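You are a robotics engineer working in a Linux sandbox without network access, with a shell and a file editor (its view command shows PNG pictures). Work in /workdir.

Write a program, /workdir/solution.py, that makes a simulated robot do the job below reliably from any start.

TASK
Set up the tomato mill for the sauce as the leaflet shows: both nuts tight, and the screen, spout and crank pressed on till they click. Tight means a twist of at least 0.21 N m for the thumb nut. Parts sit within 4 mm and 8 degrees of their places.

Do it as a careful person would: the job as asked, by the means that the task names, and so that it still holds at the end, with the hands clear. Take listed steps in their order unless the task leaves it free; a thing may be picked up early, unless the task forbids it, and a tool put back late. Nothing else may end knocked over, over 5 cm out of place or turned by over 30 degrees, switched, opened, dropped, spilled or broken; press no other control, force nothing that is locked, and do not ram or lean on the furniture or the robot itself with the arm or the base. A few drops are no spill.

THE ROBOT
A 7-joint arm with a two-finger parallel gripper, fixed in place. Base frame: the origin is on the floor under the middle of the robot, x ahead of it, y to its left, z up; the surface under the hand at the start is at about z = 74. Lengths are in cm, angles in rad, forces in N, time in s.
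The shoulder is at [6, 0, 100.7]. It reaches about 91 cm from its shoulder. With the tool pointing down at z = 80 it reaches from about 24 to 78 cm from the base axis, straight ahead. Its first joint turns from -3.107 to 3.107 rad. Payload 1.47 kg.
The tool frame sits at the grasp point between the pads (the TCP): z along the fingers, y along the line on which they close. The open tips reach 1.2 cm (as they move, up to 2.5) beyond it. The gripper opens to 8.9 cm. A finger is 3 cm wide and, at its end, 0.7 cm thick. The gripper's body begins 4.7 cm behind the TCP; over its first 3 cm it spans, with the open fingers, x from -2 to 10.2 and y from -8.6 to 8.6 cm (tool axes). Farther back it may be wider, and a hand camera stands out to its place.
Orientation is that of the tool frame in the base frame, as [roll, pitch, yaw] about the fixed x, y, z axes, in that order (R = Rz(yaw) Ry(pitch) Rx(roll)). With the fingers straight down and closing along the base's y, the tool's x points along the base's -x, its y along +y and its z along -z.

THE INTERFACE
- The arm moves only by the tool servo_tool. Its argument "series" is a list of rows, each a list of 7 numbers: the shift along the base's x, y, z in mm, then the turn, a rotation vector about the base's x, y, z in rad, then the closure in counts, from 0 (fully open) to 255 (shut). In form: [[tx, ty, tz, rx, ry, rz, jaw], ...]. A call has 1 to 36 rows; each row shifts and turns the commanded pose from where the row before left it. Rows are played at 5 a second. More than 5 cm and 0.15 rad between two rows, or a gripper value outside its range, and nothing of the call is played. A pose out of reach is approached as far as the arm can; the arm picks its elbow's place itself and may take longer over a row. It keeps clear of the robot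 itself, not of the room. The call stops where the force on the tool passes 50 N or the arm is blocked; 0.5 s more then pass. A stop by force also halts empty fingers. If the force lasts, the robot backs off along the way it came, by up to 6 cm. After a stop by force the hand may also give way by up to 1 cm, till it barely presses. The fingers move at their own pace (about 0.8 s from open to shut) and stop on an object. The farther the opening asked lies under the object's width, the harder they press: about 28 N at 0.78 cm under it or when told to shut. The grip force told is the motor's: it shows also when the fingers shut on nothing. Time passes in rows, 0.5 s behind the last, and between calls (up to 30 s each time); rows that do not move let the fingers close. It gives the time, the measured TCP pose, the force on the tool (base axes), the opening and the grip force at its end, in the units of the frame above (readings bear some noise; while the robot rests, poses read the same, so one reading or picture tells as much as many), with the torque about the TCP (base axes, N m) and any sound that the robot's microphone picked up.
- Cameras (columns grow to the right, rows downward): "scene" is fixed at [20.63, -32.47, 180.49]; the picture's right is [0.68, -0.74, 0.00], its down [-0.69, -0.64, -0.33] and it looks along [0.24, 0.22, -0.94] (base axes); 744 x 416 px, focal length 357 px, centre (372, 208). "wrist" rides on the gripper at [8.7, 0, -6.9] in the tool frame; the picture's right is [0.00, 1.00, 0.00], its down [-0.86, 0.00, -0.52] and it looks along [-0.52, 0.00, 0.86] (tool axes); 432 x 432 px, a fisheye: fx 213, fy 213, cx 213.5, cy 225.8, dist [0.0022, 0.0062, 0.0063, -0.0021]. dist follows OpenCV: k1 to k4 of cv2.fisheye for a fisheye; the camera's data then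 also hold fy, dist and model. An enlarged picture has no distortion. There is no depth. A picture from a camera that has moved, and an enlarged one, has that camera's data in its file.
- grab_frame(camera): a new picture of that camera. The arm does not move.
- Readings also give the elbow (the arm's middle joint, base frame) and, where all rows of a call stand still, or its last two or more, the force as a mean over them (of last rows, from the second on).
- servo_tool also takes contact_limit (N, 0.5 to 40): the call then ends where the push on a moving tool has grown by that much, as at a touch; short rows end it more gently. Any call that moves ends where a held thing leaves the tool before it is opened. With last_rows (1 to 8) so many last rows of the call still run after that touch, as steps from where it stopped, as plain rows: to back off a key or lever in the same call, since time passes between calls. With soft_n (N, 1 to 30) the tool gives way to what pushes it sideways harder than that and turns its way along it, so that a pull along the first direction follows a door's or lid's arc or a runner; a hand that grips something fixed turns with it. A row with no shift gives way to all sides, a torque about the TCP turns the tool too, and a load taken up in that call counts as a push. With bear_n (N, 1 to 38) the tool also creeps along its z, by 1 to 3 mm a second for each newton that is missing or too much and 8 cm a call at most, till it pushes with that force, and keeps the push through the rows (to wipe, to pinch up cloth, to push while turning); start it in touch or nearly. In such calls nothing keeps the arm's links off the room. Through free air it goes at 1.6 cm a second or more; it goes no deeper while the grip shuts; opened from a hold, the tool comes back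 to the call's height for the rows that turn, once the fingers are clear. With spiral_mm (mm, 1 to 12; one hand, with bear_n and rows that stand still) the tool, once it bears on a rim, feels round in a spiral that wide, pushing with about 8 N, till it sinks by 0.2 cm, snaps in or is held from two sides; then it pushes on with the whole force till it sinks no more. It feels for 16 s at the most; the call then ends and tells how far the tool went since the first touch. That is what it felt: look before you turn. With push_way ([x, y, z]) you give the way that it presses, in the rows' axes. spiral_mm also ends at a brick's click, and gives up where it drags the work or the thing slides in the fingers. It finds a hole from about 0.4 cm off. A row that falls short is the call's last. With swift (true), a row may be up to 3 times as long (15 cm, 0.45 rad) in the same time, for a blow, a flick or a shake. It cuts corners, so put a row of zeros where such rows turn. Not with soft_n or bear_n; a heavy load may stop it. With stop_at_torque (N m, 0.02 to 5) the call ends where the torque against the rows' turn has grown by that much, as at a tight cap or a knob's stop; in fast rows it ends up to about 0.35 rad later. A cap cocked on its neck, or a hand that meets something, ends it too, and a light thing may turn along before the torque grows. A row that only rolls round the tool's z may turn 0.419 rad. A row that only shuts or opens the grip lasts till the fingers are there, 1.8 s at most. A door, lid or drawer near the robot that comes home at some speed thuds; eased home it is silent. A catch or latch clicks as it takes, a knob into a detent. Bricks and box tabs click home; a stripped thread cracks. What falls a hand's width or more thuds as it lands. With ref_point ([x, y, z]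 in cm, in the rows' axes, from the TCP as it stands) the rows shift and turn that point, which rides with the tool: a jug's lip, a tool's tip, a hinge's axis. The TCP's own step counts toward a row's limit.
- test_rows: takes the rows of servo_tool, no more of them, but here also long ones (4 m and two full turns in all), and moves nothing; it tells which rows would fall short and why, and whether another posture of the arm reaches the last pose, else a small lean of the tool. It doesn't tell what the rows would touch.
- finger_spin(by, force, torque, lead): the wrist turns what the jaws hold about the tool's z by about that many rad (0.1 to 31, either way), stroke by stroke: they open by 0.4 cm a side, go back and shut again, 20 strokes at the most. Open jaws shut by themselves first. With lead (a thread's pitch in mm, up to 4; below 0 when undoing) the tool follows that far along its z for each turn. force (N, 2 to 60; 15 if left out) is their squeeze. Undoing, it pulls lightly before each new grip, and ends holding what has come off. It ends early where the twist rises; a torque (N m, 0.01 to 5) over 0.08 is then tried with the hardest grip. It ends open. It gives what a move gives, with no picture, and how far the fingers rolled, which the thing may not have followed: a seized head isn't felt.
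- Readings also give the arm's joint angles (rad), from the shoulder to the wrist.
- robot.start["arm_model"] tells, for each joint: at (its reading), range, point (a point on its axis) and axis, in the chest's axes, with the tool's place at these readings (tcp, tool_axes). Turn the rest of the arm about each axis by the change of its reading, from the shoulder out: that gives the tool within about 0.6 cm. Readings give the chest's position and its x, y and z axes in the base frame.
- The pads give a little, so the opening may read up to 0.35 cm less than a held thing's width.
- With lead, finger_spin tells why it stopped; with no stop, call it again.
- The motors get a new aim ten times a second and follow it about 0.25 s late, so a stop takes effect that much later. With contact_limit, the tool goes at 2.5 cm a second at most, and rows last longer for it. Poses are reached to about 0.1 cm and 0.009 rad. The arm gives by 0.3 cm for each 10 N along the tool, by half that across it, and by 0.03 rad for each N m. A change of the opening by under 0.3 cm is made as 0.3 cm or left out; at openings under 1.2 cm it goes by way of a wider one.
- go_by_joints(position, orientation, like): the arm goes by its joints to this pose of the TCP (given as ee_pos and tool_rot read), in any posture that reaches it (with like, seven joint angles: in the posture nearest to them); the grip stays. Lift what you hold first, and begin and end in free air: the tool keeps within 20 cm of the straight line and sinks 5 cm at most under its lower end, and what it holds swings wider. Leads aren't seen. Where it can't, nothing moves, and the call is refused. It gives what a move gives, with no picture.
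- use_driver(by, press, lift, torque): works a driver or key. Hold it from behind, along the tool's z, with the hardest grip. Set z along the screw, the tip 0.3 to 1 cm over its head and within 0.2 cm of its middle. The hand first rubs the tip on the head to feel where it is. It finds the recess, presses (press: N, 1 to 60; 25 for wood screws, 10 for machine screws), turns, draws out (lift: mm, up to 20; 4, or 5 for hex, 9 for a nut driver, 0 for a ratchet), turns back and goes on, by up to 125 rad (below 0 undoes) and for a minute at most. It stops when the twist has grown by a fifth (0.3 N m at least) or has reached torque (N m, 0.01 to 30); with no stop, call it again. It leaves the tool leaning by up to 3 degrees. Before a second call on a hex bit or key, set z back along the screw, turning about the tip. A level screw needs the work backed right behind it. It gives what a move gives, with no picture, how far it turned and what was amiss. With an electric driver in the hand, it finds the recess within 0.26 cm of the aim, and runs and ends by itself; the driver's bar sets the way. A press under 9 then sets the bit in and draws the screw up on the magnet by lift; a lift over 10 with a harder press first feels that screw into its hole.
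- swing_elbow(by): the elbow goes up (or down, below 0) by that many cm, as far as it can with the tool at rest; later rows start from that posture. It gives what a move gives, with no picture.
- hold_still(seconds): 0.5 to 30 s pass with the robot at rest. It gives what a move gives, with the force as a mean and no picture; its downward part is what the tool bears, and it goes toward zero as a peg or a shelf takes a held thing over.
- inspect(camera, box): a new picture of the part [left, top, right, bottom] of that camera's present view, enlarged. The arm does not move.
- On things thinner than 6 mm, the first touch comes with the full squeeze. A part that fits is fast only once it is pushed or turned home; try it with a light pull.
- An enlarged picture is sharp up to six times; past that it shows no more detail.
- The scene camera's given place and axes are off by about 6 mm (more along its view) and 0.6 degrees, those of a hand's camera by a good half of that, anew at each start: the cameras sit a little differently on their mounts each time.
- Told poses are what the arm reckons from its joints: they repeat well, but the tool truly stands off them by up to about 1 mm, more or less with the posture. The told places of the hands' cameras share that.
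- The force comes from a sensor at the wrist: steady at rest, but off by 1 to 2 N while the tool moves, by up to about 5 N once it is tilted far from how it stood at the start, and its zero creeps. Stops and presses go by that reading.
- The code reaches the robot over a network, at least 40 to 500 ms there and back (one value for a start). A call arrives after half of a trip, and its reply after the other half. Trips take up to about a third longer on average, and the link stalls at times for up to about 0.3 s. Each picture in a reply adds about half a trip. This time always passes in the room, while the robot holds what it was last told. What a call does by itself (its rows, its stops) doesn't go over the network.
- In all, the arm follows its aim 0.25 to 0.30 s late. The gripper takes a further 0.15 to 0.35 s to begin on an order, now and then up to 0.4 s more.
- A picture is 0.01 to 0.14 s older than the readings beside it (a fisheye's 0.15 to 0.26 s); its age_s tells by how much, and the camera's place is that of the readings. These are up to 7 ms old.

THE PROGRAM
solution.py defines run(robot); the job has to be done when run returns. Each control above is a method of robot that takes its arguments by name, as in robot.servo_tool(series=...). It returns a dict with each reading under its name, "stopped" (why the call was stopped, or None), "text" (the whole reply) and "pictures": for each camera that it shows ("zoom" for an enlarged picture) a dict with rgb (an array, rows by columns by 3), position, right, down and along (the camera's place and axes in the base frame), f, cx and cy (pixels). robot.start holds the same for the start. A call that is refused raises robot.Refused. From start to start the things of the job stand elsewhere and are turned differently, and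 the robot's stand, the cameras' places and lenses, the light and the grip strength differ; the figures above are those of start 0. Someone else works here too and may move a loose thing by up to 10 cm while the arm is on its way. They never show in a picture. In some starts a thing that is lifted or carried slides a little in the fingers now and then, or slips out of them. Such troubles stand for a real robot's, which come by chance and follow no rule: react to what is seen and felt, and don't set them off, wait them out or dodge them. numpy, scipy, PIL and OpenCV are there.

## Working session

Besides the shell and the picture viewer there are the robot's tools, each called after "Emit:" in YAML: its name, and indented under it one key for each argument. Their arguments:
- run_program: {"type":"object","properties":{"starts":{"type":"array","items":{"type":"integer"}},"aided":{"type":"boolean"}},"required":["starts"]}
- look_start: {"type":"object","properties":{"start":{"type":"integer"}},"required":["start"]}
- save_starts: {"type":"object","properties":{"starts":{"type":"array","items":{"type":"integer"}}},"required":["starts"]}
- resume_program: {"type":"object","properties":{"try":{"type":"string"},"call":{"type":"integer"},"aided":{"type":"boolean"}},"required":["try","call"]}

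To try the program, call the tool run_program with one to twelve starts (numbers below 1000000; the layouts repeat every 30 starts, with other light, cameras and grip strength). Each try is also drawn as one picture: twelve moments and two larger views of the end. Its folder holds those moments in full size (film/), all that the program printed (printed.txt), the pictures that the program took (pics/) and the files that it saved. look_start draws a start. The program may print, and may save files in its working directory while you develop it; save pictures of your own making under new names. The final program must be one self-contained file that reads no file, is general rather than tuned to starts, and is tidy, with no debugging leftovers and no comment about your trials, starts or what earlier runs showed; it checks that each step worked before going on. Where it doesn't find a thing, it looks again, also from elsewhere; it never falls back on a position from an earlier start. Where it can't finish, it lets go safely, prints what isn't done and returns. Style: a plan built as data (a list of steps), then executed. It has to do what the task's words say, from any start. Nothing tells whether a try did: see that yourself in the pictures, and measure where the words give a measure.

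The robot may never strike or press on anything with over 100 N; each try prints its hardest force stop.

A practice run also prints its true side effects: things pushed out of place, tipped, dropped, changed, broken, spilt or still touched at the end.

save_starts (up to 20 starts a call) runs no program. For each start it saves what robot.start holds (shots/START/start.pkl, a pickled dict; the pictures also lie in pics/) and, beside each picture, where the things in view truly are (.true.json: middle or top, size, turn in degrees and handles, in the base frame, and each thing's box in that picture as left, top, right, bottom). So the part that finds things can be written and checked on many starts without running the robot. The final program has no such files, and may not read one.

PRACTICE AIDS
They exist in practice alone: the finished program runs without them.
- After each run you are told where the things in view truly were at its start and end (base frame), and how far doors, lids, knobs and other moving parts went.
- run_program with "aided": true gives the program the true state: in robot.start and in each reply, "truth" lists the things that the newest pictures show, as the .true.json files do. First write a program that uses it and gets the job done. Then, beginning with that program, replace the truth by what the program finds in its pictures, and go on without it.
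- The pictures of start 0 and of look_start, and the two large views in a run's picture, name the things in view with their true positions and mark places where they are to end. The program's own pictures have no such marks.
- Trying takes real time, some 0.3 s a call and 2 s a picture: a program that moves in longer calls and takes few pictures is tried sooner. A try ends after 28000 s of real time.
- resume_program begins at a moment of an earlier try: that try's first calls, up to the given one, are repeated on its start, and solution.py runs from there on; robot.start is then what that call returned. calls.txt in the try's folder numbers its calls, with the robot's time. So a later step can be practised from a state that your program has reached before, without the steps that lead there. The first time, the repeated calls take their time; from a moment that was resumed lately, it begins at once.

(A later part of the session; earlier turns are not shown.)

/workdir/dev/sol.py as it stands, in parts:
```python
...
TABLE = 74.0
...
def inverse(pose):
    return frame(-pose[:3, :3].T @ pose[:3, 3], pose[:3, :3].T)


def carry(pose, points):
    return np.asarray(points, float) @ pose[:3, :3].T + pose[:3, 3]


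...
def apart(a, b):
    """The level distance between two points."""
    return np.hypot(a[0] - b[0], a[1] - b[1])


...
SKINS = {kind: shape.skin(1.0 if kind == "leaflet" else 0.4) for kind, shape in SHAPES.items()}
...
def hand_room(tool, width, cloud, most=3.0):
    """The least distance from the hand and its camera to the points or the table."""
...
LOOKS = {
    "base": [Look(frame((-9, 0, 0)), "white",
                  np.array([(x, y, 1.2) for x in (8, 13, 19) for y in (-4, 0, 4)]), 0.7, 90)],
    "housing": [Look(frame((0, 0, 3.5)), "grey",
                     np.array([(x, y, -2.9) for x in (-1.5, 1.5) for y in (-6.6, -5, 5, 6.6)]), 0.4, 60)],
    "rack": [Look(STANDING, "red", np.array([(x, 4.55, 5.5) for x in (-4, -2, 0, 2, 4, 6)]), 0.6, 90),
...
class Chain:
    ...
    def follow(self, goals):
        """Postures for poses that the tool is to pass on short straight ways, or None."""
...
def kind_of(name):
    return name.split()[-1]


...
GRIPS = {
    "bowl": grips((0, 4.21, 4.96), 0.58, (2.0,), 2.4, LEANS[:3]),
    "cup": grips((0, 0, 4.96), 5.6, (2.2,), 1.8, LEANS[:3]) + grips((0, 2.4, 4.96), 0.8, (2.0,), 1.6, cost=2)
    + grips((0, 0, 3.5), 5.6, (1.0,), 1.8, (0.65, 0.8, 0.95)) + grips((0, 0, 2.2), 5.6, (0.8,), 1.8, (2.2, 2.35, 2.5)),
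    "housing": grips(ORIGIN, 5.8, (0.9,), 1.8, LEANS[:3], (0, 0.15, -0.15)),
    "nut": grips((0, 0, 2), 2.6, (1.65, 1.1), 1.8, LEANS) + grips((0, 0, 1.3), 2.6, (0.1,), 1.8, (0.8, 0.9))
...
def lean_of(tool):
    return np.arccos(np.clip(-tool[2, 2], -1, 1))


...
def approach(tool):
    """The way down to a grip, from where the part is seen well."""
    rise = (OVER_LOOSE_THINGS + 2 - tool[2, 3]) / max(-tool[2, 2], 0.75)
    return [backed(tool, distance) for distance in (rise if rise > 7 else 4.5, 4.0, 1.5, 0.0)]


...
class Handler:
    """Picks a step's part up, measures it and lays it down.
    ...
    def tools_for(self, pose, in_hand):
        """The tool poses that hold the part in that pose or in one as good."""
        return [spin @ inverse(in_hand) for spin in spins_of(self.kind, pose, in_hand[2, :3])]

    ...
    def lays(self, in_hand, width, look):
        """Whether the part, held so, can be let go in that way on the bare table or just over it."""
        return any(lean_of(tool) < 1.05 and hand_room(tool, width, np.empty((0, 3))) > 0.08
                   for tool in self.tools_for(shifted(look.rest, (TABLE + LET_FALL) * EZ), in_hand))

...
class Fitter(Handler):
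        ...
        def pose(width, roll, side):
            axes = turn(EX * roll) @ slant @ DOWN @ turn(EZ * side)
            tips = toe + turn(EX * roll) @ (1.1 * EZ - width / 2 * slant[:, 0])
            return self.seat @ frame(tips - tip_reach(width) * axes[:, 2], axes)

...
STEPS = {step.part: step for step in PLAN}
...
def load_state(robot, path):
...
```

```bash
cd /workdir/dev; cat src/2_models.py; sed -n 1,75p src/3_see.py
```

```text
# ---------------------------------------------------------------- the things
# Parts that go on the mill's axis have x along it, toward the bowls. The others have z up.

ORIGIN = (0, 0, 0)


def base_shape():
    shape = Shape().block((-4.97, -6.17, 0), (22.76, 6.17, 1.19), "Z")
    shape.block((-2.29, -7.29, 8.4), (2.29, 7.29, 9.0), "Z")
    shape.lathe(ORIGIN, EZ, [(1.2, 3.05, ""), (1.45, 3.05, "o"), (2.4, 1.73, "-"), (8.4, 1.73, "")])
    for side in (-1, 1):
        shape.lathe((0, 5.8 * side, 0), EZ, [(9.0, 0.28, "-"), (10.97, 0.28, "o"), (10.97, 0, "")])
        for x in (-3.8, 21.6):
            shape.lathe((x, 5.0 * side, 0), EZ, [(1.2, 0.39, ""), (1.5, 0.39, "o"), (1.5, 0, "")])
    for x, r in ((8.7, 4.28), (18.3, 2.56)):
        shape.lathe((x, 0, 0), EZ, [(1.2, r + 0.42, ""), (1.7, r + 0.42, ""), (1.7, r, ""), (1.21, r, "o")])
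    return shape


def housing_shape():
    shape = Shape().block((-2.38, -7.39, -3.5), (2.38, 7.39, -2.92), "Z")
    for side in (-1, 1):
        shape.lathe((0, 5.8 * side, 0), EZ, [(-2.91, 0.38, "o")])
    shape.lathe(ORIGIN, EX, [(-4.4, 0.6, ""), (-6.2, 0.6, ""), (-6.2, 1.29, "o-"), (-4.4, 1.29, ""), (-4.4, 2.9, "o-"),
                             (4.0, 2.9, "o"), (4.0, 2.6, "o"), (3.6, 2.42, ""), (-3.2, 2.42, ""), (-3.2, 0.6, "")])
    return shape.lathe(ORIGIN, EZ, [(1.6, 2.4, "-"), (5.2, 2.4, "o"), (5.2, 2.11, "o"), (2.0, 2.11, "")])


def worm_shape():
    def flight(offset):
        def curve(s):
            t, a = 0.6 + 14.4 * s, 14.4 * np.pi * s
            r = np.interp(t, (7.24, 15.4), (2.33, 1.04))
            return np.column_stack([t + offset, r * np.cos(a), r * np.sin(a)])
        return curve, 80

    shape = Shape().lathe(ORIGIN, EX, [(-6.6, 0, ""), (-6.6, 0.4, "o"), (-6.45, 0.5, "-"), (0, 0.5, ""), (0, 2.33, "o"),
                                       (0.3, 2.33, "o"), (0.3, 2.2, ""), (7.24, 2.2, ""), (15.4, 0.9, ""),
                                       (15.4, 0.84, "-"), (16.4, 0.61, "o"), (16.4, 0, "")])
    shape.curves += [flight(-0.13), flight(0.13)]
    return shape


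def crank_shape():
    shape = Shape().block((-1.8, -0.7, -7.47), (-1.36, 0.7, -1.0), "yY")
    shape.lathe(ORIGIN, EX, [(-1.4, 0, ""), (-1.4, 0.55, ""), (-0.2, 0.55, ""), (0, 0.73, "o"), (0, 1.2, "o-"),
                             (-2.0, 1.2, "o"), (-2.0, 0, "")])
    return shape.lathe((0, 0, -7), EX, [(-1.8, 0.8, ""), (-2.4, 1.1, "-"), (-7.0, 1.1, ""),
                                        (-7.6, 0.8, "o"), (-7.6, 0, "")])


def pot_shape(r):
    return Shape().lathe(ORIGIN, EZ, [(0, 0, ""), (0, r - 0.52, "o-"), (1.6, r, "-"), (4.96, r, "o"),
                                      (4.96, r - 0.3, "o"), (1.6, r - 0.3, ""), (0.3, r - 0.8, ""), (0.3, 0, "")])


def holder_shape(length, breadth, cradles):
    shape = Shape().block((-length / 2, -breadth / 2, 0), (length / 2, breadth / 2, 0.65), "Z")
    for x, y, thick, wide, top in cradles:
        shape.block((x - thick / 2, y - wide / 2, 0.65), (x + thick / 2, y + wide / 2, top))
    return shape


SHAPES = {
    "base": base_shape(),
    "housing": housing_shape(),
    "worm": worm_shape(),
    "crank": crank_shape(),
    "bowl": pot_shape(4.5),
    "cup": pot_shape(2.8),
    "screen": Shape().lathe(ORIGIN, EX, [
        (10.8, 1.1, ""), (1.5, 2.5, ""), (1.5, 2.95, ""), (0, 3.07, "o"), (0, 3.4, "o-"), (1.6, 3.4, "o"),
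        (1.6, 2.77, "-"), (10.8, 1.4, "o-"), (12.4, 1.39, "o"), (12.4, 1.08, "o"), (10.8, 1.08, "")]),
    "spout": Shape().lathe(ORIGIN, EX, [
        (1.5, 1.0, ""), (1.5, 1.42, ""), (0, 1.53, "o"), (0, 1.8, "o"), (0.3, 1.8, "o-"), (0.9, 1.8, "o-"),
        (4.2, 1.8, "o"), (4.2, 1.0, ""), (1.5, 1.0, "")]),
    "bush": Shape().lathe(ORIGIN, EX, [
        (-0.55, 0.58, ""), (-0.75, 0.74, "o"), (-0.75, 1.1, "o-"), (0.75, 1.1, "o"), (0.75, 0.74, "o"),
        (0.55, 0.58, ""), (-0.55, 0.58, "")]),
    "hopper": Shape().lathe(ORIGIN, EZ, [
        (0, 1.68, "o"), (0, 2.0, ""), (1.6, 2.0, ""), (1.6, 2.6, ""), (5.55, 6.0, "o-"), (7.4, 6.0, "o"),
        (7.4, 5.64, "o"), (5.6, 5.64, ""), (1.8, 2.3, ""), (1.8, 1.68, "o"), (0, 1.68, "")]),
    "pusher": Shape().lathe(ORIGIN, EZ, [
        (0, 0, ""), (0, 1.43, "o-"), (2.4, 1.43, ""), (2.4, 2.1, "o"), (3.0, 2.1, "o"), (3.0, 1.19, "-"),
        (10.3, 1.22, ""), (10.82, 0.9, "o"), (10.82, 0, "")]),
    "nut": Shape().lathe(ORIGIN, EZ, [
        (0, 0.41, "o"), (0, 0.79, "o"), (0.7, 0.79, ""), (0.7, 1.28, "o-"), (1.85, 1.28, ""), (2.0, 1.2, "o"),
        (2.0, 0.325, "o"), (0, 0.41, "")]),
    "rack": holder_shape(25, 15.9, [
        (-9.4, 4.55, 0.8, 1.8, 4.72), (0.6, 4.55, 0.8, 5.1, 3.75), (-10.7, -3.95, 0.8, 6.6, 3.2),
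        (0.1, -3.95, 0.8, 3.3, 4.25), (5.2, -3.95, 0.8, 4.1, 4.03), (8.2, -3.95, 0.8, 4.1, 4.03)]),
    "rest": holder_shape(17, 10, [
        (6.2, 0, 1.2, 2.8, 2.4), (0.6, 3.5, 1.2, 3.0, 2.4), (-1.6, -3.5, 0.9, 2.8, 2.4), (-5.2, -3.5, 0.9, 2.8, 2.4)]),
    "leaflet": Shape().block((-21, 0, -0.2), (21, 30.5, 0), "Z"),
}
SKINS = {kind: shape.skin(1.0 if kind == "leaflet" else 0.4) for kind, shape in SHAPES.items()}
# The leaflet, and the corners of the free table top, as seen from the mill's base, which is bolted down.
LEAFLET = frame((7, 21, 0), turn(EX * 1.055))
WORK_AREA = np.array([(-62, -27.3), (56, 40)])

# Where parts lie on their holders.
CRADLED = {
    "rack": {"worm": frame((-5.4, 4.55, 4.98), turn(EX * 2.17)), "screen": frame((-11.5, -3.95, 5.1), turn(EY * 0.012)),
             "spout": frame((4.6, -3.95, 5.0))},
    "rest": {"crank": frame((1.4, 3.5, 3.05), turn(EX * -1.56)), "bush": frame((6.2, 0, 2.98))},
}


# ---------------------------------------------------------------- the hand

WIDEST, FINGER_BREADTH = 8.88, 3.0


def tip_reach(width):
    """How far the fingertips stand beyond the TCP; they swing on links."""
    return np.sqrt(5.5 ** 2 - (width / 2 - 0.89) ** 2) - 3.0


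def hand_shape(width):
    tip, half = tip_reach(width), width / 2
    shape = Shape().block((-2, -5.3, -10), (2, 5.3, -4.7)).block((-4.5, -5.3, -24), (4.5, 5.3, -10))
    shape.block((-5.2, -1.7, -10.8), (-2, 1.7, -6.8))
    for side in (-1, 1):
        for x, inner, outer, back, front in ((1.5, 0, 0.75, 4.0, 0), (0.9, 0.3, 1.4, 4.0, 1.2),
                                             (0.9, 0.3, 2.3, 5.5, 2.8), (1.1, 0.3, 3.5, 7.5, 4.5),
                                             (1.1, 0, 4.6, 11, 6.5)):
            ys = sorted((side * (half + inner), side * (half + outer)))
            shape.block((-x, ys[0], tip - back), (x, ys[1], tip - front))
    return shape


CAMERA_BLOCKS = [np.array([(7.0, -1.8, -10.5), (10.6, 1.8, -5.8)]), np.array([(2, -1.8, -14), (12.5, 1.8, -7.7)])]


def hand_room(tool, width, cloud, most=3.0):
    """The least distance from the hand and its camera to the points or the table."""
    blocks = np.array(hand_shape(width).blocks + CAMERA_BLOCKS)
    middle, half = blocks.mean(1), (blocks[:, 1] - blocks[:, 0]) / 2
    room = (carry(tool, middle)[:, 2] - half @ abs(tool[2, :3])).min() - TABLE
    points = carry(inverse(tool), cloud)
    points = points[((points > blocks[:, 0].min(0) - most) & (points < blocks[:, 1].max(0) + most)).all(1)]
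    for m, h in zip(middle, half):
        out = abs(points - m) - h
        out = out[out.max(1) < most]
        if len(out):
            room = min(room, (np.linalg.norm(np.maximum(out, 0), axis=1) + np.minimum(out.max(1), 0)).min())
    return min(room, most)
# ---------------------------------------------------------------- seeing

class Picture:
    """A picture with its camera's pose; `hand` is the hand's shape and pose."""

    def __init__(self, data, pose, hand):
        self.rgb = data["rgb"].astype(np.float32)
        self.pose = pose
        self.dist = data.get("dist") if data.get("model") == "fisheye" else None
        self.focus = np.array([data["f"], data.get("fy", data["f"])])
        self.centre = np.array([data["cx"], data["cy"]]) - 0.4 * (self.dist is not None)
        self.size = np.array(self.rgb.shape[1::-1])
        self.hand = hand
        self.cache = {}

    @property
    def eye(self):
        return self.pose[:3, 3]

    def project(self, points):
        """Pixels of points in the base frame; those behind the camera land far outside."""
        local = (points - self.eye) @ self.pose[:3, :3]
        flat = local[..., :2] / np.maximum(local[..., 2:], 1e-3)
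        if self.dist is not None:
            r = np.maximum(np.linalg.norm(flat, axis=-1, keepdims=True), 1e-9)
            angle = np.arctan(r)
            flat = flat / r * angle * np.polyval([*self.dist[::-1], 1], angle ** 2)
        return flat * self.focus + self.centre

    def taken_from(self, pose):
        other = copy(self)
        other.pose = pose
        return other

    def holds(self, pixels, margin=3):
        return ((pixels > margin) & (pixels < self.size - 1 - margin)).all(-1)

    def shows(self, points):
        """Whole pixels (rows, columns) of far points, and which of them are in view beside the hand."""
        if "free" not in self.cache:
            free = np.ones(self.rgb.shape[:2], np.uint8)
            shape, tool = self.hand
            for low, high in shape.blocks:
                corners = carry(tool, list(product(*np.linspace(low - 0.1, high + 0.1, 5).T)))
                corners = corners[(corners - self.eye) @ self.pose[:3, 2] > 1]
                if len(corners):
                    cv2.fillConvexPoly(free, cv2.convexHull(self.project(corners).astype(np.int32)), 0)
            v, u = np.indices(free.shape)
            lit = self.dist is None or np.hypot(u - self.centre[0], v - self.centre[1]) < 1.1 * self.focus[0]
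            self.cache["free"] = (free > 0) & lit
        pixels = self.project(points)
        inside = self.holds(pixels)
        u, v = np.moveaxis(np.round(pixels * inside[..., None]).astype(int), -1, 0)
        return v, u, inside & self.cache["free"][v, u]

    def scale(self, point):
        """Pixels to the cm near that point."""
        u, v = across(unit(point - self.eye))
        a, b = self.project(point + 0.01 * np.array([u, v])) - self.project(point)
        return 100 * np.sqrt(abs(a[0] * b[1] - a[1] * b[0]))

    def blurred(self, sigma):
        key = "blur", round(max(sigma, 0.7) * 3) / 3
        if key not in self.cache:
            self.cache[key] = cv2.GaussianBlur(self.rgb, (0, 0), key[1])
        return self.cache[key]

    def edge_map(self, sigma):
        """For eight directions, how surely an edge runs across that direction near each pixel."""
        key = "edges", round(2 * np.log2(max(sigma, 0.7))) / 2
        if key not in self.cache:
            sigma = 2 ** key[1]
            image = self.blurred(0.6 * sigma)
            gx, gy = (cv2.Sobel(image, -1, *d, ksize=1) * max(1, 0.5 * sigma) / 2 for d in ((1, 0), (0, 1)))
            light = image.mean(2) + 25
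```

```bash
cd /workdir/runs; for r in 051_start1000 051_start1001 051_start1002 051_start1003 051_start1004 051_start1005 051_start1008 051_start1009 051_start1010 051_start1011; do echo "## $r: $(ls $r | grep -E 'trouble' | sed 's/trouble//; s/.jpg//' | sort -n | tr '\n' ' ')"; grep -E "^(TROUBLE|DROPPED|PARKED)" $r/log.txt | cut -c1-130 | uniq -c; done; sed -n 1,141p ../dev/src/9_dbg.py | grep -n "^def \|^class "
```

```text
## 051_start1000: 133 137 225 247 264 302 315 328 377 
      1 DROPPED housing -0.400 [63.52 31.1  82.52] [([62.3, 33.3, 78.4], 90)]
      1 TROUBLE the housing is not seen in the hand
      1 TROUBLE the arm was stopped on its way: the held thing left the tool; the commanded pose is now the measured one
      1 DROPPED far nut 0.790 [58.74  5.36 99.3 ] [([67.3, -17.3, 75.0], 180), ([36.2, -15.2, 75.0], 0)]
      1 TROUBLE the far nut has slipped out of the fingers
      1 TROUBLE no grip on the far nut is in reach
      1 TROUBLE the far nut is not where it was
      4 TROUBLE no grip on the far nut is in reach
## 051_start1001: 87 191 302 343 357 386 400 414 428 
      1 DROPPED bowl 0.080 [52.09 17.71 84.3 ] [([54.0, 11.3, 76.5], 0)]
      1 TROUBLE the bowl has slipped out of the fingers
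      1 TROUBLE the far nut is not where it was
      1 DROPPED near nut 0.200 [32.42 60.45 88.78] [([41.9, 50.9, 84.7], 0), ([55.9, 55.0, 75.0], 180)]
      1 TROUBLE the near nut has slipped out of the fingers
      6 TROUBLE the near nut is not where it was
## 051_start1002: 110 241 645 691 704 729 742 755 768 
      1 DROPPED cup 0.450 [41.27 32.02 91.39] []
      1 TROUBLE the cup has slipped out of the fingers
      1 PARKED cup [48.36 17.16 76.8 ] yaw 60.0
      1 DROPPED far nut 0.030 [43.19 21.69 82.43] [([25.5, 43.5, 75.0], 0), ([43.3, 23.3, 75.2], 55)]
      1 TROUBLE the far nut has slipped out of the fingers
      1 PARKED far nut [46. 24. 74.] yaw 0.0
      1 DROPPED hopper 0.180 [70.21 10.87 93.45] [([66.4, 22.8, 78.2], 175)]
      1 TROUBLE the hopper has slipped out of the fingers
      6 TROUBLE no grip on the hopper is in reach
## 051_start1003: 68 255 457 536 558 571 603 616 629 642 
      1 TROUBLE the bowl is not where it was
      1 DROPPED near nut 0.290 [60.14 22.71 93.74] [([46.3, 41.6, 75.3], 90), ([65.6, 13.4, 84.7], 0)]
      1 TROUBLE the near nut has slipped out of the fingers
      1 TROUBLE the spout has slipped out of the fingers
      1 DROPPED crank -0.070 [42.2  36.38 83.41] [([39.8, 39.7, 75.6], 90)]
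      1 TROUBLE the crank has slipped out of the fingers
      6 TROUBLE no grip on the crank is in reach
## 051_start1004: 130 424 452 471 514 533 552 571 
      1 DROPPED housing 0.330 [29.91 61.99 92.56] [([27.8, 62.0, 78.3], 90)]
      1 TROUBLE the housing has slipped out of the fingers
      1 DROPPED bush 0.630 [23.61 53.4  86.19] [([30.7, 48.6, 75.0], 90)]
      1 TROUBLE the bush has slipped out of the fingers
      2 TROUBLE no grip on the bush is in reach
      1 TROUBLE the bush is not where it was
      3 TROUBLE no grip on the bush is in reach
## 051_start1005: 100 130 152 219 241 263 285 
      1 TROUBLE the cup did not come along
      6 TROUBLE the hand met something on its way to the cup
## 051_start1008: 111 457 692 739 752 777 790 803 816 
      1 DROPPED cup 0.280 [40.18 32.57 89.2 ] [([40.4, 16.8, 76.5], 0)]
      1 TROUBLE the cup has slipped out of the fingers
      1 DROPPED screen 0.690 [60.76 16.07 87.24] [([64.8, 7.4, 77.6], 104)]
      1 TROUBLE the screen has slipped out of the fingers
      1 PARKED crank [34.85 44.53 75.2 ] yaw 30.0
      1 DROPPED hopper 0.710 [57.13 13.46 95.35] []
      1 TROUBLE the hopper has slipped out of the fingers
      6 TROUBLE no grip on the hopper is in reach
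## 051_start1009: 80 154 208 230 243 280 293 306 319 
      1 DROPPED bowl -0.470 [50.46 23.9  78.66] [([50.6, 21.7, 76.5], 0)]
      1 TROUBLE the bowl has slipped out of the fingers
      1 TROUBLE the housing did not come along
      1 DROPPED far nut -0.480 [21.43 41.88 78.58] [([24.6, 40.9, 75.3], 90), ([16.9, 40.9, 75.0], 0)]
      1 TROUBLE the far nut has slipped out of the fingers
      6 TROUBLE no grip on the far nut is in reach
## 051_start1010: 80 151 163 215 227 239 251 
      1 DROPPED bowl 0.740 [48.71 43.25 88.04] [([60.3, 38.6, 79.4], 96)]
      1 TROUBLE the bowl has slipped out of the fingers
      6 TROUBLE no grip on the bowl is in reach
## 051_start1011: 223 245 437 465 519 541 554 586 599 659 688 
      1 DROPPED near nut -0.260 [40.36 21.75 79.73] [([43.6, 27.2, 75.3], 90), ([65.6, 13.4, 84.7], 0)]
      1 TROUBLE the near nut has slipped out of the fingers
      1 TROUBLE no grip on the near nut is in reach
      1 TROUBLE the bush is not where it was
      1 DROPPED bush 0.120 [40.1  28.49 87.13] [([39.4, 29.0, 77.0], 80)]
      1 TROUBLE the bush has slipped out of the fingers
      1 DROPPED crank -0.090 [42.37 34.21 83.19] [([40.8, 38.0, 76.6], 103)]
      1 TROUBLE the crank has slipped out of the fingers
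      4 TROUBLE no grip on the crank is in reach
      1 PARKED crank [50.34 25.53 75.2 ] yaw -30.0
      1 TROUBLE the crank is not seen in its place
      1 TROUBLE no grip on the crank is in reach
5:def twist_of(pose): return np.r_[pose[:3, 3], turn_of(pose[:3, :3])]
6:def log(*a):
10:class Spy:
33:def quietly(f):
48:def pose_str(p): return f"{p[:3,3]} yaw {np.degrees(heading(p)):.1f}"
50:def draw(pic, bodies, screens=(), col=(0, 255, 0), im=None, k=1):
62:def fit(members, pose, pictures, slack, pivot=None, reaches=(0.3, 0.15, 0.08), screens=(), camera_slack=(0,)*6):
67:def record(m, t, members, pose, pictures, slack, pivot, reaches, screens, camera_slack, note=''):
83:def save_state(b, tag):
93:def load_state(robot, path):
104:def finger_check(b):
112:def snap(b, tag, points=None):
116:def load_fit(path):
125:def truth_log(b, name, pose):
127:def _truth_log(b, name, pose):
134:def keep(pics, name):
136:def unkeep(name):
```

```bash
cd /workdir/runs; python3 ../dev/mont.py 4 1 051_start1000/trouble247.jpg 051_start1001/trouble343.jpg 051_start1002/trouble691.jpg 051_start1003/trouble558.jpg 051_start1004/trouble452.jpg 051_start1005/trouble130.jpg 051_start1008/trouble739.jpg 051_start1009/trouble230.jpg 051_start1010/trouble151.jpg 051_start1011/trouble541.jpg 051_start1011/trouble659.jpg 051_start1011/trouble688.jpg; sed -n '/^LOOKS/,/^}/p' ../dev/src/3_see.py; grep -n -B22 "^LOOKS" ../dev/src/3_see.py
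```

```text
LOOKS = {
    "base": [Look(frame((-9, 0, 0)), "white",
                  np.array([(x, y, 1.2) for x in (8, 13, 19) for y in (-4, 0, 4)]), 0.7, 90)],
    "housing": [Look(frame((0, 0, 3.5)), "grey",
                     np.array([(x, y, -2.9) for x in (-1.5, 1.5) for y in (-6.6, -5, 5, 6.6)]), 0.4, 60)],
    "rack": [Look(STANDING, "red", np.array([(x, 4.55, 5.5) for x in (-4, -2, 0, 2, 4, 6)]), 0.6, 90),
             Look(STANDING, "beech", np.array([(x, y, 0.65) for x in (-11, -4, 4, 11) for y in (1, 7)]), 0.6, 90)],
    "rest": [Look(STANDING, "beech", np.array([(-7, 3, 0.65), (-4, 3, 0.65), (-4, 0.5, 0.65), (4, 3, 0.65),
                                               (4, -3, 0.65), (7, -3, 0.65), (7, 3, 0.65)]), 0.5, 72)],
    "bowl": [Look(STANDING, "grey", ring(2.0, 4.9), 0.3)],
    "cup": [Look(STANDING, "grey", ring(1.2, 4.9), 0.25),
            Look(lying((1.6, 2.8), (4.96, 2.8), EZ), "steel", spine(EZ, 1, 4), 0.3, 36),
            Look(frame((0, 0, 4.96), Z_DOWN), "steel", ring(1.2, 0), 0.25)],
    "hopper": [Look(STANDING, "white", ring(4.0, 7.0), 0.3),
               Look(lying((0, 2), (5.55, 6), EZ), "steel", ring(3.0, 5.0), 0.4, 48)],
    "pusher": [Look(STANDING, "beech", np.vstack([ring(1.6, 3.0), ring(0.4, 10.8, 3)]), 0.25),
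               Look(lying((3, 2.1), (10.3, 1.22), EZ), "beech", spine(EZ, 1, 10), 0.3, 60)],
    "nut": [Look(STANDING, "black", ring(0.8, 2.0), 0.2),
            Look(lying((0.7, 1.3), (1.8, 1.3), EZ), "black", ring(0.6, 1.2), 0.2, 24),
            Look(frame((0, 0, 2), Z_DOWN), "black", ring(0.9, 0.5), 0.2)],
    "worm": [Look(lying((0, 2.33), (8, 2.33)), "red", spine(EX, 1, 14), 0.4, 72)],
    "screen": [Look(lying((1.6, 3.4), (12.4, 1.39)), "steel", spine(EX, 1, 11), 0.35, 60)],
    "spout": [Look(lying((0, 1.8), (4.2, 1.8)), "white", spine(EX, 1.3, 3.8), 0.25, 36),
              Look(frame(axes=X_UP), "steel", ring(1.3, 4.2) @ X_UP, 0.25),
              Look(frame((0, 0, 4.2), X_DOWN), "steel", ring(1.3, -0.5) @ X_DOWN, 0.25)],
    "bush": [Look(lying((-0.75, 1.1), (0.75, 1.1)), "brass", spine(EX, -0.5, 0.5), 0.2, 18),
             Look(frame((0, 0, 0.75), X_DOWN), "brass", ring(0.85, 0.75) @ X_DOWN, 0.2)],
    "crank": [Look(frame((3, 3.5, 1.2), turn(EX * -1.556)), "steel", spine(EX, -1.7, -0.3), 0.3, 60)],
}
264-
265-def lying(near, far, axis=EX):
266-    """The pose of a turned part that rests on two (along, radius) points of its profile."""
267-    along, radius = np.add(near, far) / 2
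268-    slope = np.arctan2(near[1] - far[1], far[0] - near[0])
269-    return frame(axes=turn(EY * slope)) @ frame((-along, 0, radius), turn(cross(axis, EX) * np.pi / 2))
270-
271-
272-@dataclass
273-class Look:
274-    """A way for a thing to rest on the table, and how to search for it: by its tint at some of its points,
275-    with that grain and in so many headings."""
276-    rest: np.ndarray
277-    tint: str
278-    spots: np.ndarray
279-    grain: float
280-    yaws: int = 1
281-
282-
283-STANDING = np.eye(4)
284-X_UP, X_DOWN, Z_DOWN = turn(EY * -np.pi / 2), turn(EY * np.pi / 2), turn(EY * np.pi)
285-# The usual way comes first, the one farthest from it last.
286:LOOKS = {
```

View /tmp/m0.png

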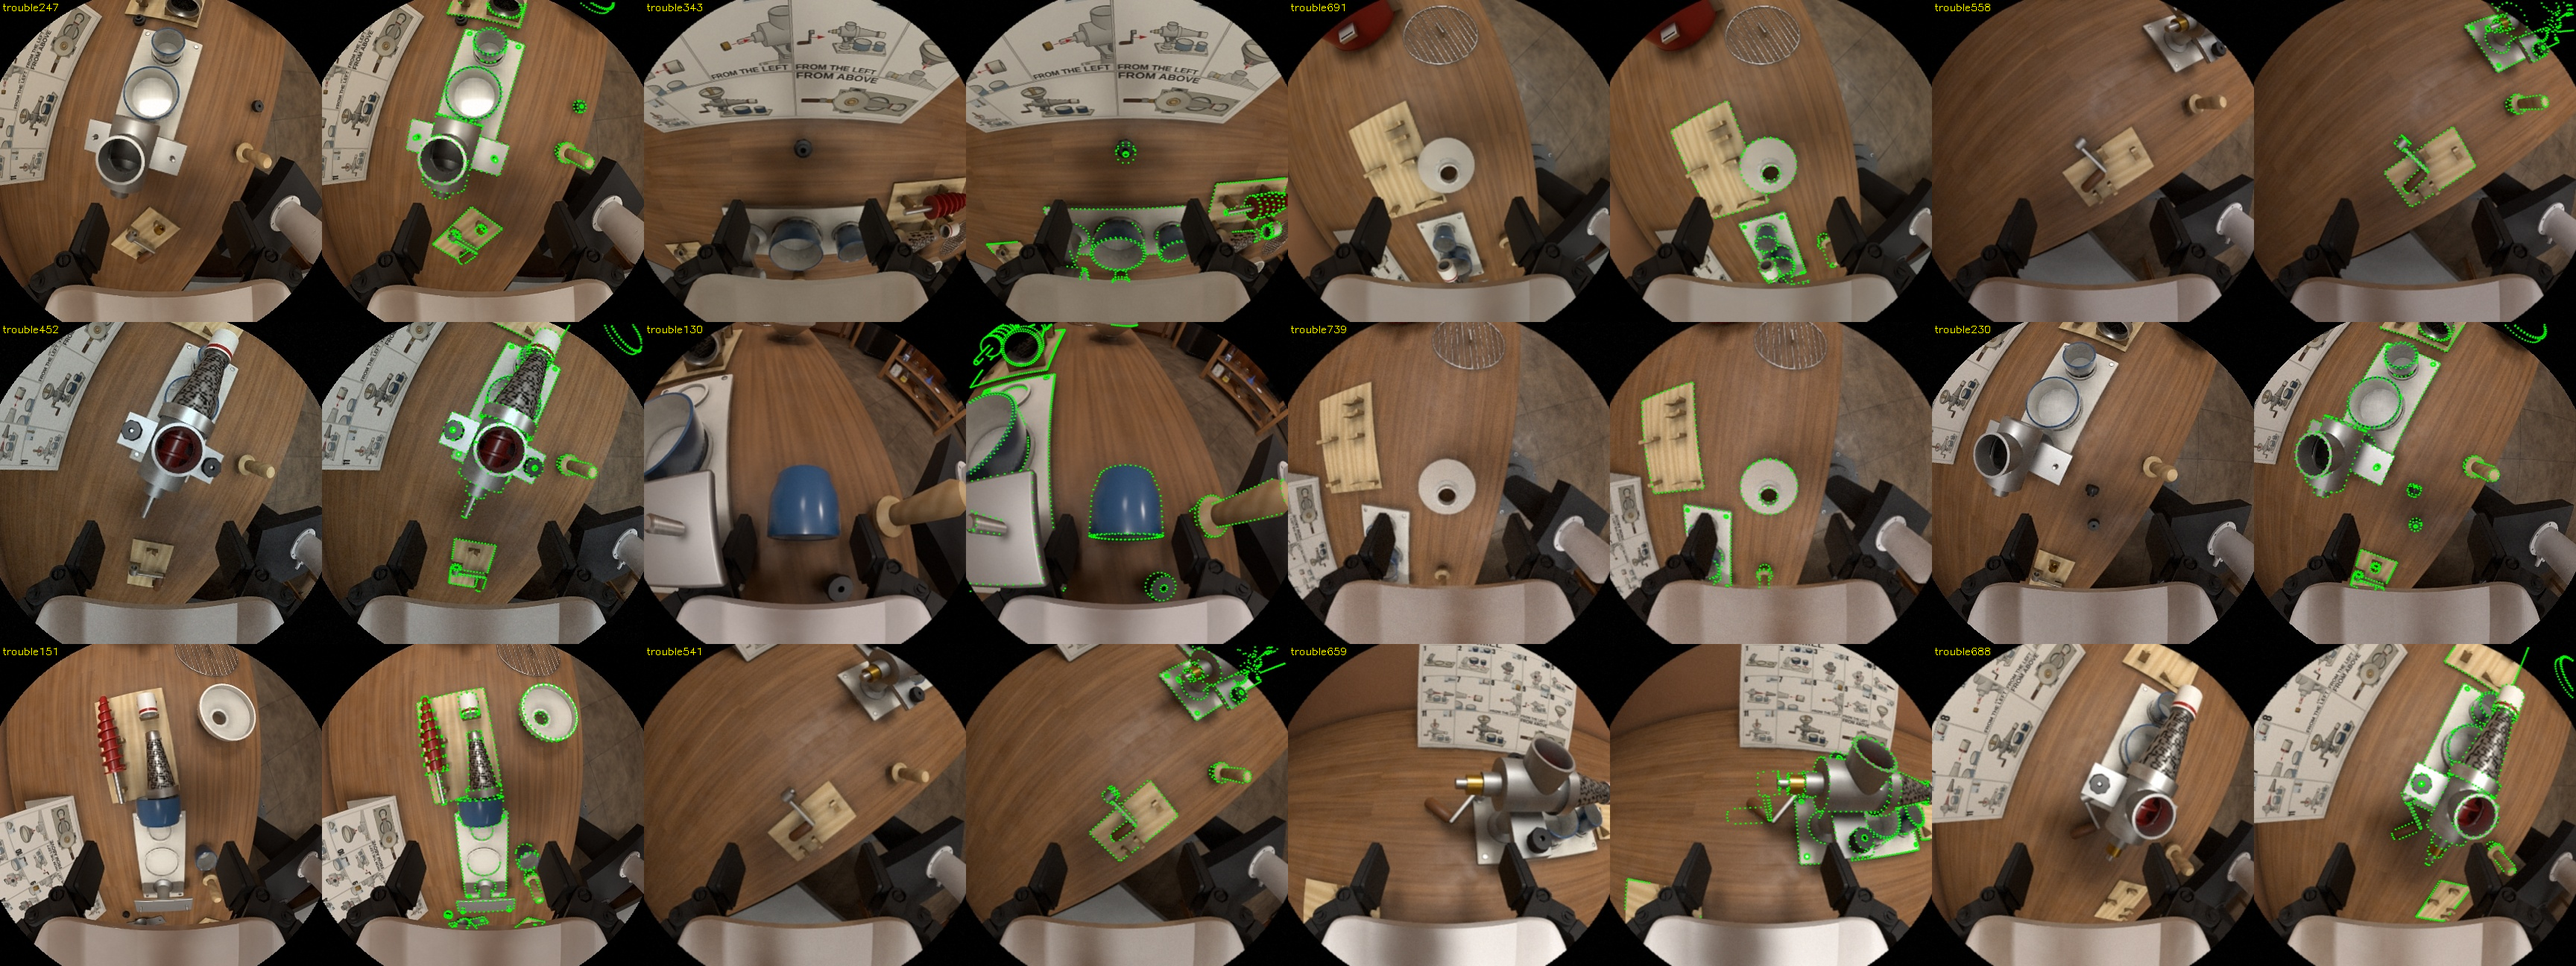

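```bash
cd /workdir/dev; sed -n 80,112p src/9_dbg.py; cat > /tmp/why.py <<'E'
import sys
exec(open('/workdir/dev/sol.py').read())
np.set_printoptions(precision=2, suppress=True, linewidth=200)
def why(path, name):
    b = load_state(None, path); h = Handler(b, STEPS[name]); pose = b.poses[name]
    print('##', path, name, pose[:3,3], 'up in part', pose[2,:3], 'lowest', carry(pose, SKINS[h.kind])[:,2].min()-TABLE, 'dist', apart(pose[:3,3], b.arm.chain.shoulder))
    cloud = np.vstack([b.cloud([name]), carry(pose, SKINS[h.kind])])
    for i, grip in enumerate(GRIPS[h.kind]):
        res = []
        for tool in h.tools_for(pose, inverse(grip.tool)):
            if lean_of(tool) < 1.1:
                path_ = approach(tool)
                rooms = {n: min(hand_room(t, grip.opening, carry(p, SKINS[kind_of(n)]), 2.0) for t in path_) for n, p in b.poses.items() if apart(p[:3,3], pose[:3,3]) < 35}
                rooms['table'] = min(hand_room(t, grip.opening, np.empty((0,3)), 2.0) for t in path_) - 1e-6
                n = min(rooms, key=rooms.get)
                res.append((round(rooms[n],2), n, round(lean_of(tool),2), b.arm.chain.follow([path_[0], path_[-1]]) is not None))
        if res: print(i, max(res), [h.lays(inverse(grip.tool), grip.opening, l) for l in LOOKS[h.kind]])
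    return b, h
if __name__ == '__main__':
    for a in sys.argv[1:]:
        r, s, n = a.split(':'); why(f'/workdir/runs/{r}/state_t{s}.pkl', n)
E
python3 /tmp/why.py 051_start1003:558:crank 051_start1011:541:crank "051_start1009:230:far nut" "051_start1000:247:far nut" 051_start1004:452:bush
```

```text
    return m
QUIET = False

def save_state(b, tag):
    r = b.arm.robot; b.arm.robot = None; cache = b.camera.lens.cache; b.camera.lens.cache = {}; rep = b.arm.reply
    b.arm.reply = {k: v for k, v in rep.items() if k not in ('pictures', 'truth')}
    lens = {k: v for k, v in vars(b.camera.lens).items() if k not in ('hand',)}
    st = dict(n=r.n, bench={k: v for k, v in vars(b).items() if k not in ('arm', 'camera')}, arm={k: v for k, v in vars(b.arm).items() if k != 'chain'},
              chain=vars(b.arm.chain), cam={k: v for k, v in vars(b.camera).items() if k not in ('arm', 'lens')}, lens=lens)
    pickle.dump(st, open(f'state_{tag}.pkl', 'wb'))
    b.arm.robot = r; b.arm.reply = rep
    log(f'== state {tag} at call {r.n}')

def load_state(robot, path):
    st = pickle.load(open(path, 'rb'))
    def make(cls, d):
        o = cls.__new__(cls); vars(o).update(d); return o
    b = make(Bench, st['bench']); b.arm = make(Arm, st['arm']); b.arm.chain = make(Chain, st['chain'])
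    b.camera = make(Camera, st['cam']); b.camera.arm = b.arm; b.camera.lens = make(Picture, st['lens'])
    if not isinstance(b.arm.clicks, list): b.arm.clicks = [True] * b.arm.clicks
    if hasattr(b, 'taken'): b.moved, b.mill, b.held_width = b.taken, set(b.mill), 2.0; del b.taken
    b.arm.robot = Spy(robot, st['n']) if robot is not None else None
    return b

def finger_check(b):
    tip = tip_reach(0); sh = Shape()
    sh.bars = [(np.array([1.5, y, tip - 1.7]), np.array([1.5, y, tip - .2])) for y in (-.62, .62)] + [(np.array([1.5, -.6, tip - .1]), np.array([1.5, .6, tip - .1]))]
    SHAPES['fingers'] = sh
    b.arm.jaws(0); b.arm.rest(); p = b.camera.zoom(carry(b.arm.tool, [(0, 0, 1.0)]), 2.5); tool = p.hand[1]; p.hand = (Shape(), tool)
    k = _fit([('fingers', np.eye(4))], tool, [p], (0, .4, .2, 0, 0, 0), tool, (.4, .3, .2, .1, .06, .04))
    log('FINGERS', (inverse(tool) @ k.pose)[1:3, 3], k.share); b.arm.jaws(WIDEST)

def snap(b, tag, points=None):Traceback (most recent call last):
  File "/tmp/why.py", line 21, in <module>
    r, s, n = a.split(':'); why(f'/workdir/runs/{r}/state_t{s}.pkl', n)
                            ~~~^^^^^^^^^^^^^^^^^^^^^^^^^^^^^^^^^^^^^^^^
  File "/tmp/why.py", line 5, in why
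    b = load_state(None, path); h = Handler(b, STEPS[name]); pose = b.poses[name]
  File "<string>", line 2155, in load_state
FileNotFoundError: [Errno 2] No such file or directory: '/workdir/runs/051_start1003/state_t558.pkl'
```

```bash
cd /workdir/runs; for r in 1003 1011 1009 1000 1004 1002 1005 1001; do echo $r $(ls 051_start$r | grep state_t | sed 's/state_t//; s/.pkl//' | sort -n); done;  python3 /tmp/why.py 051_start1003:559:crank 051_start1011:542:crank "051_start1009:231:far nut" "051_start1000:248:far nut" 051_start1004:453:bush
```

```text
1003 69 256 458 537 559 572 604 617 630 643
1011 224 246 438 466 520 542 555 587 600 660 689
1009 81 155 209 231 244 281 294 307 320
1000 134 138 226 248 265 303 316 329 378
1004 131 425 453 472 515 534 553 572
1002 111 242 646 692 705 730 743 756 769
1005 101 131 153 220 242 264 286
1001 88 192 303 344 358 387 401 415 429
## /workdir/runs/051_start1003/state_t559.pkl crank [44.67 37.97 75.09] up in part [-0.06 -1.   -0.06] lowest -0.10510147400823655 dist 54.19346325350764
0 (np.float64(-0.46), 'rest', np.float64(0.59), False) [True]
1 (np.float64(-0.46), 'rest', np.float64(0.59), False) [True]
2 (np.float64(-0.22), 'rest', np.float64(0.59), False) [True]
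3 (np.float64(-0.22), 'rest', np.float64(0.59), False) [True]
4 (np.float64(-0.48), 'rest', np.float64(0.72), False) [True]
5 (np.float64(-0.48), 'rest', np.float64(0.72), False) [True]
6 (np.float64(-0.28), 'rest', np.float64(0.72), False) [True]
7 (np.float64(-0.28), 'rest', np.float64(0.72), False) [True]
8 (np.float64(-1.71), 'table', np.float64(0.85), False) [False]
9 (np.float64(-0.48), 'rest', np.float64(0.85), False) [False]
10 (np.float64(-1.18), 'table', np.float64(0.85), False) [True]
11 (np.float64(-0.28), 'rest', np.float64(0.85), False) [True]
12 (np.float64(-0.37), 'rest', np.float64(0.09), True) [True]
13 (np.float64(-0.37), 'rest', np.float64(0.09), True) [True]
14 (np.float64(-0.37), 'rest', np.float64(0.17), True) [True]
15 (np.float64(-0.37), 'rest', np.float64(0.17), True) [True]
## /workdir/runs/051_start1011/state_t542.pkl crank [45.41 35.82 77.51] up in part [ 0.25 -0.97 -0.01] lowest 0.7769338776244439 dist 53.26601281915258
0 (np.float64(-0.21), 'rest', np.float64(0.58), False) [True]
1 (np.float64(-0.21), 'rest', np.float64(0.58), False) [True]
2 (np.float64(0.13), 'rest', np.float64(0.58), False) [True]
3 (np.float64(0.13), 'rest', np.float64(0.58), False) [True]
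4 (np.float64(-0.27), 'rest', np.float64(0.7), False) [True]
5 (np.float64(-0.27), 'rest', np.float64(0.7), False) [True]
6 (np.float64(-0.05), 'rest', np.float64(0.7), False) [True]
7 (np.float64(-0.05), 'rest', np.float64(0.7), False) [True]
8 (np.float64(-0.31), 'rest', np.float64(0.82), False) [False]
9 (np.float64(-0.31), 'rest', np.float64(0.82), False) [False]
10 (np.float64(-0.2), 'rest', np.float64(0.82), False) [True]
11 (np.float64(-0.2), 'rest', np.float64(0.82), False) [True]
12 (np.float64(0.06), 'rest', np.float64(0.25), True) [True]
13 (np.float64(0.06), 'rest', np.float64(0.25), True) [True]
14 (np.float64(0.02), 'rest', np.float64(0.33), True) [True]
15 (np.float64(0.02), 'rest', np.float64(0.33), True) [True]
## /workdir/runs/051_start1009/state_t231.pkl far nut [23.64 41.27 75.17] up in part [-1. -0.  0.] lowest -0.10604025972605768 dist 44.875684709229816
20 (np.float64(-0.4), 'table', np.float64(0.79), True) [False, True, False]
21 (np.float64(-0.52), 'base', np.float64(0.77), True) [True, True, False]
22 (np.float64(-0.47), 'pusher', np.float64(0.69), True) [False, True, False]
23 (np.float64(-0.47), 'pusher', np.float64(0.69), True) [True, True, False]
24 (np.float64(-0.14), 'table', np.float64(0.68), True) [False, True, True]
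25 (np.float64(-0.14), 'table', np.float64(0.68), True) [False, True, False]
26 (np.float64(-0.85), 'table', np.float64(0.78), True) [False, False, True]
27 (np.float64(-0.22), 'table', np.float64(0.78), True) [False, True, False]
## /workdir/runs/051_start1000/state_t248.pkl far nut [47.05  7.21 75.82] up in part [-0.12 -0.01 -0.99] lowest -0.3144745595224805 dist 41.68686215826345
24 (np.float64(-0.15), 'base', np.float64(1.01), False) [False, True, True]
25 (np.float64(-1.24), 'housing', np.float64(0.81), True) [False, True, False]
26 (np.float64(-0.12), 'table', np.float64(0.9), True) [False, False, True]
27 (np.float64(-0.49), 'table', np.float64(0.77), True) [False, True, False]
## /workdir/runs/051_start1004/state_t453.pkl bush [30.71 48.61 75.15] up in part [-0.02 -0.    1.  ] lowest 0.04984139622408179 dist 54.54243587871878
0 (np.float64(-0.59), 'table', np.float64(0.6), False) [True, False]
1 (np.float64(-0.39), 'table', np.float64(0.5), True) [True, False]
2 (np.float64(-2.61), 'housing', np.float64(0.9), False) [False, True]
3 (np.float64(-2.61), 'housing', np.float64(0.9), True) [False, True]
4 (np.float64(-1.01), 'table', np.float64(0.75), False) [True, False]
5 (np.float64(-1.01), 'table', np.float64(0.75), True) [True, False]
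```

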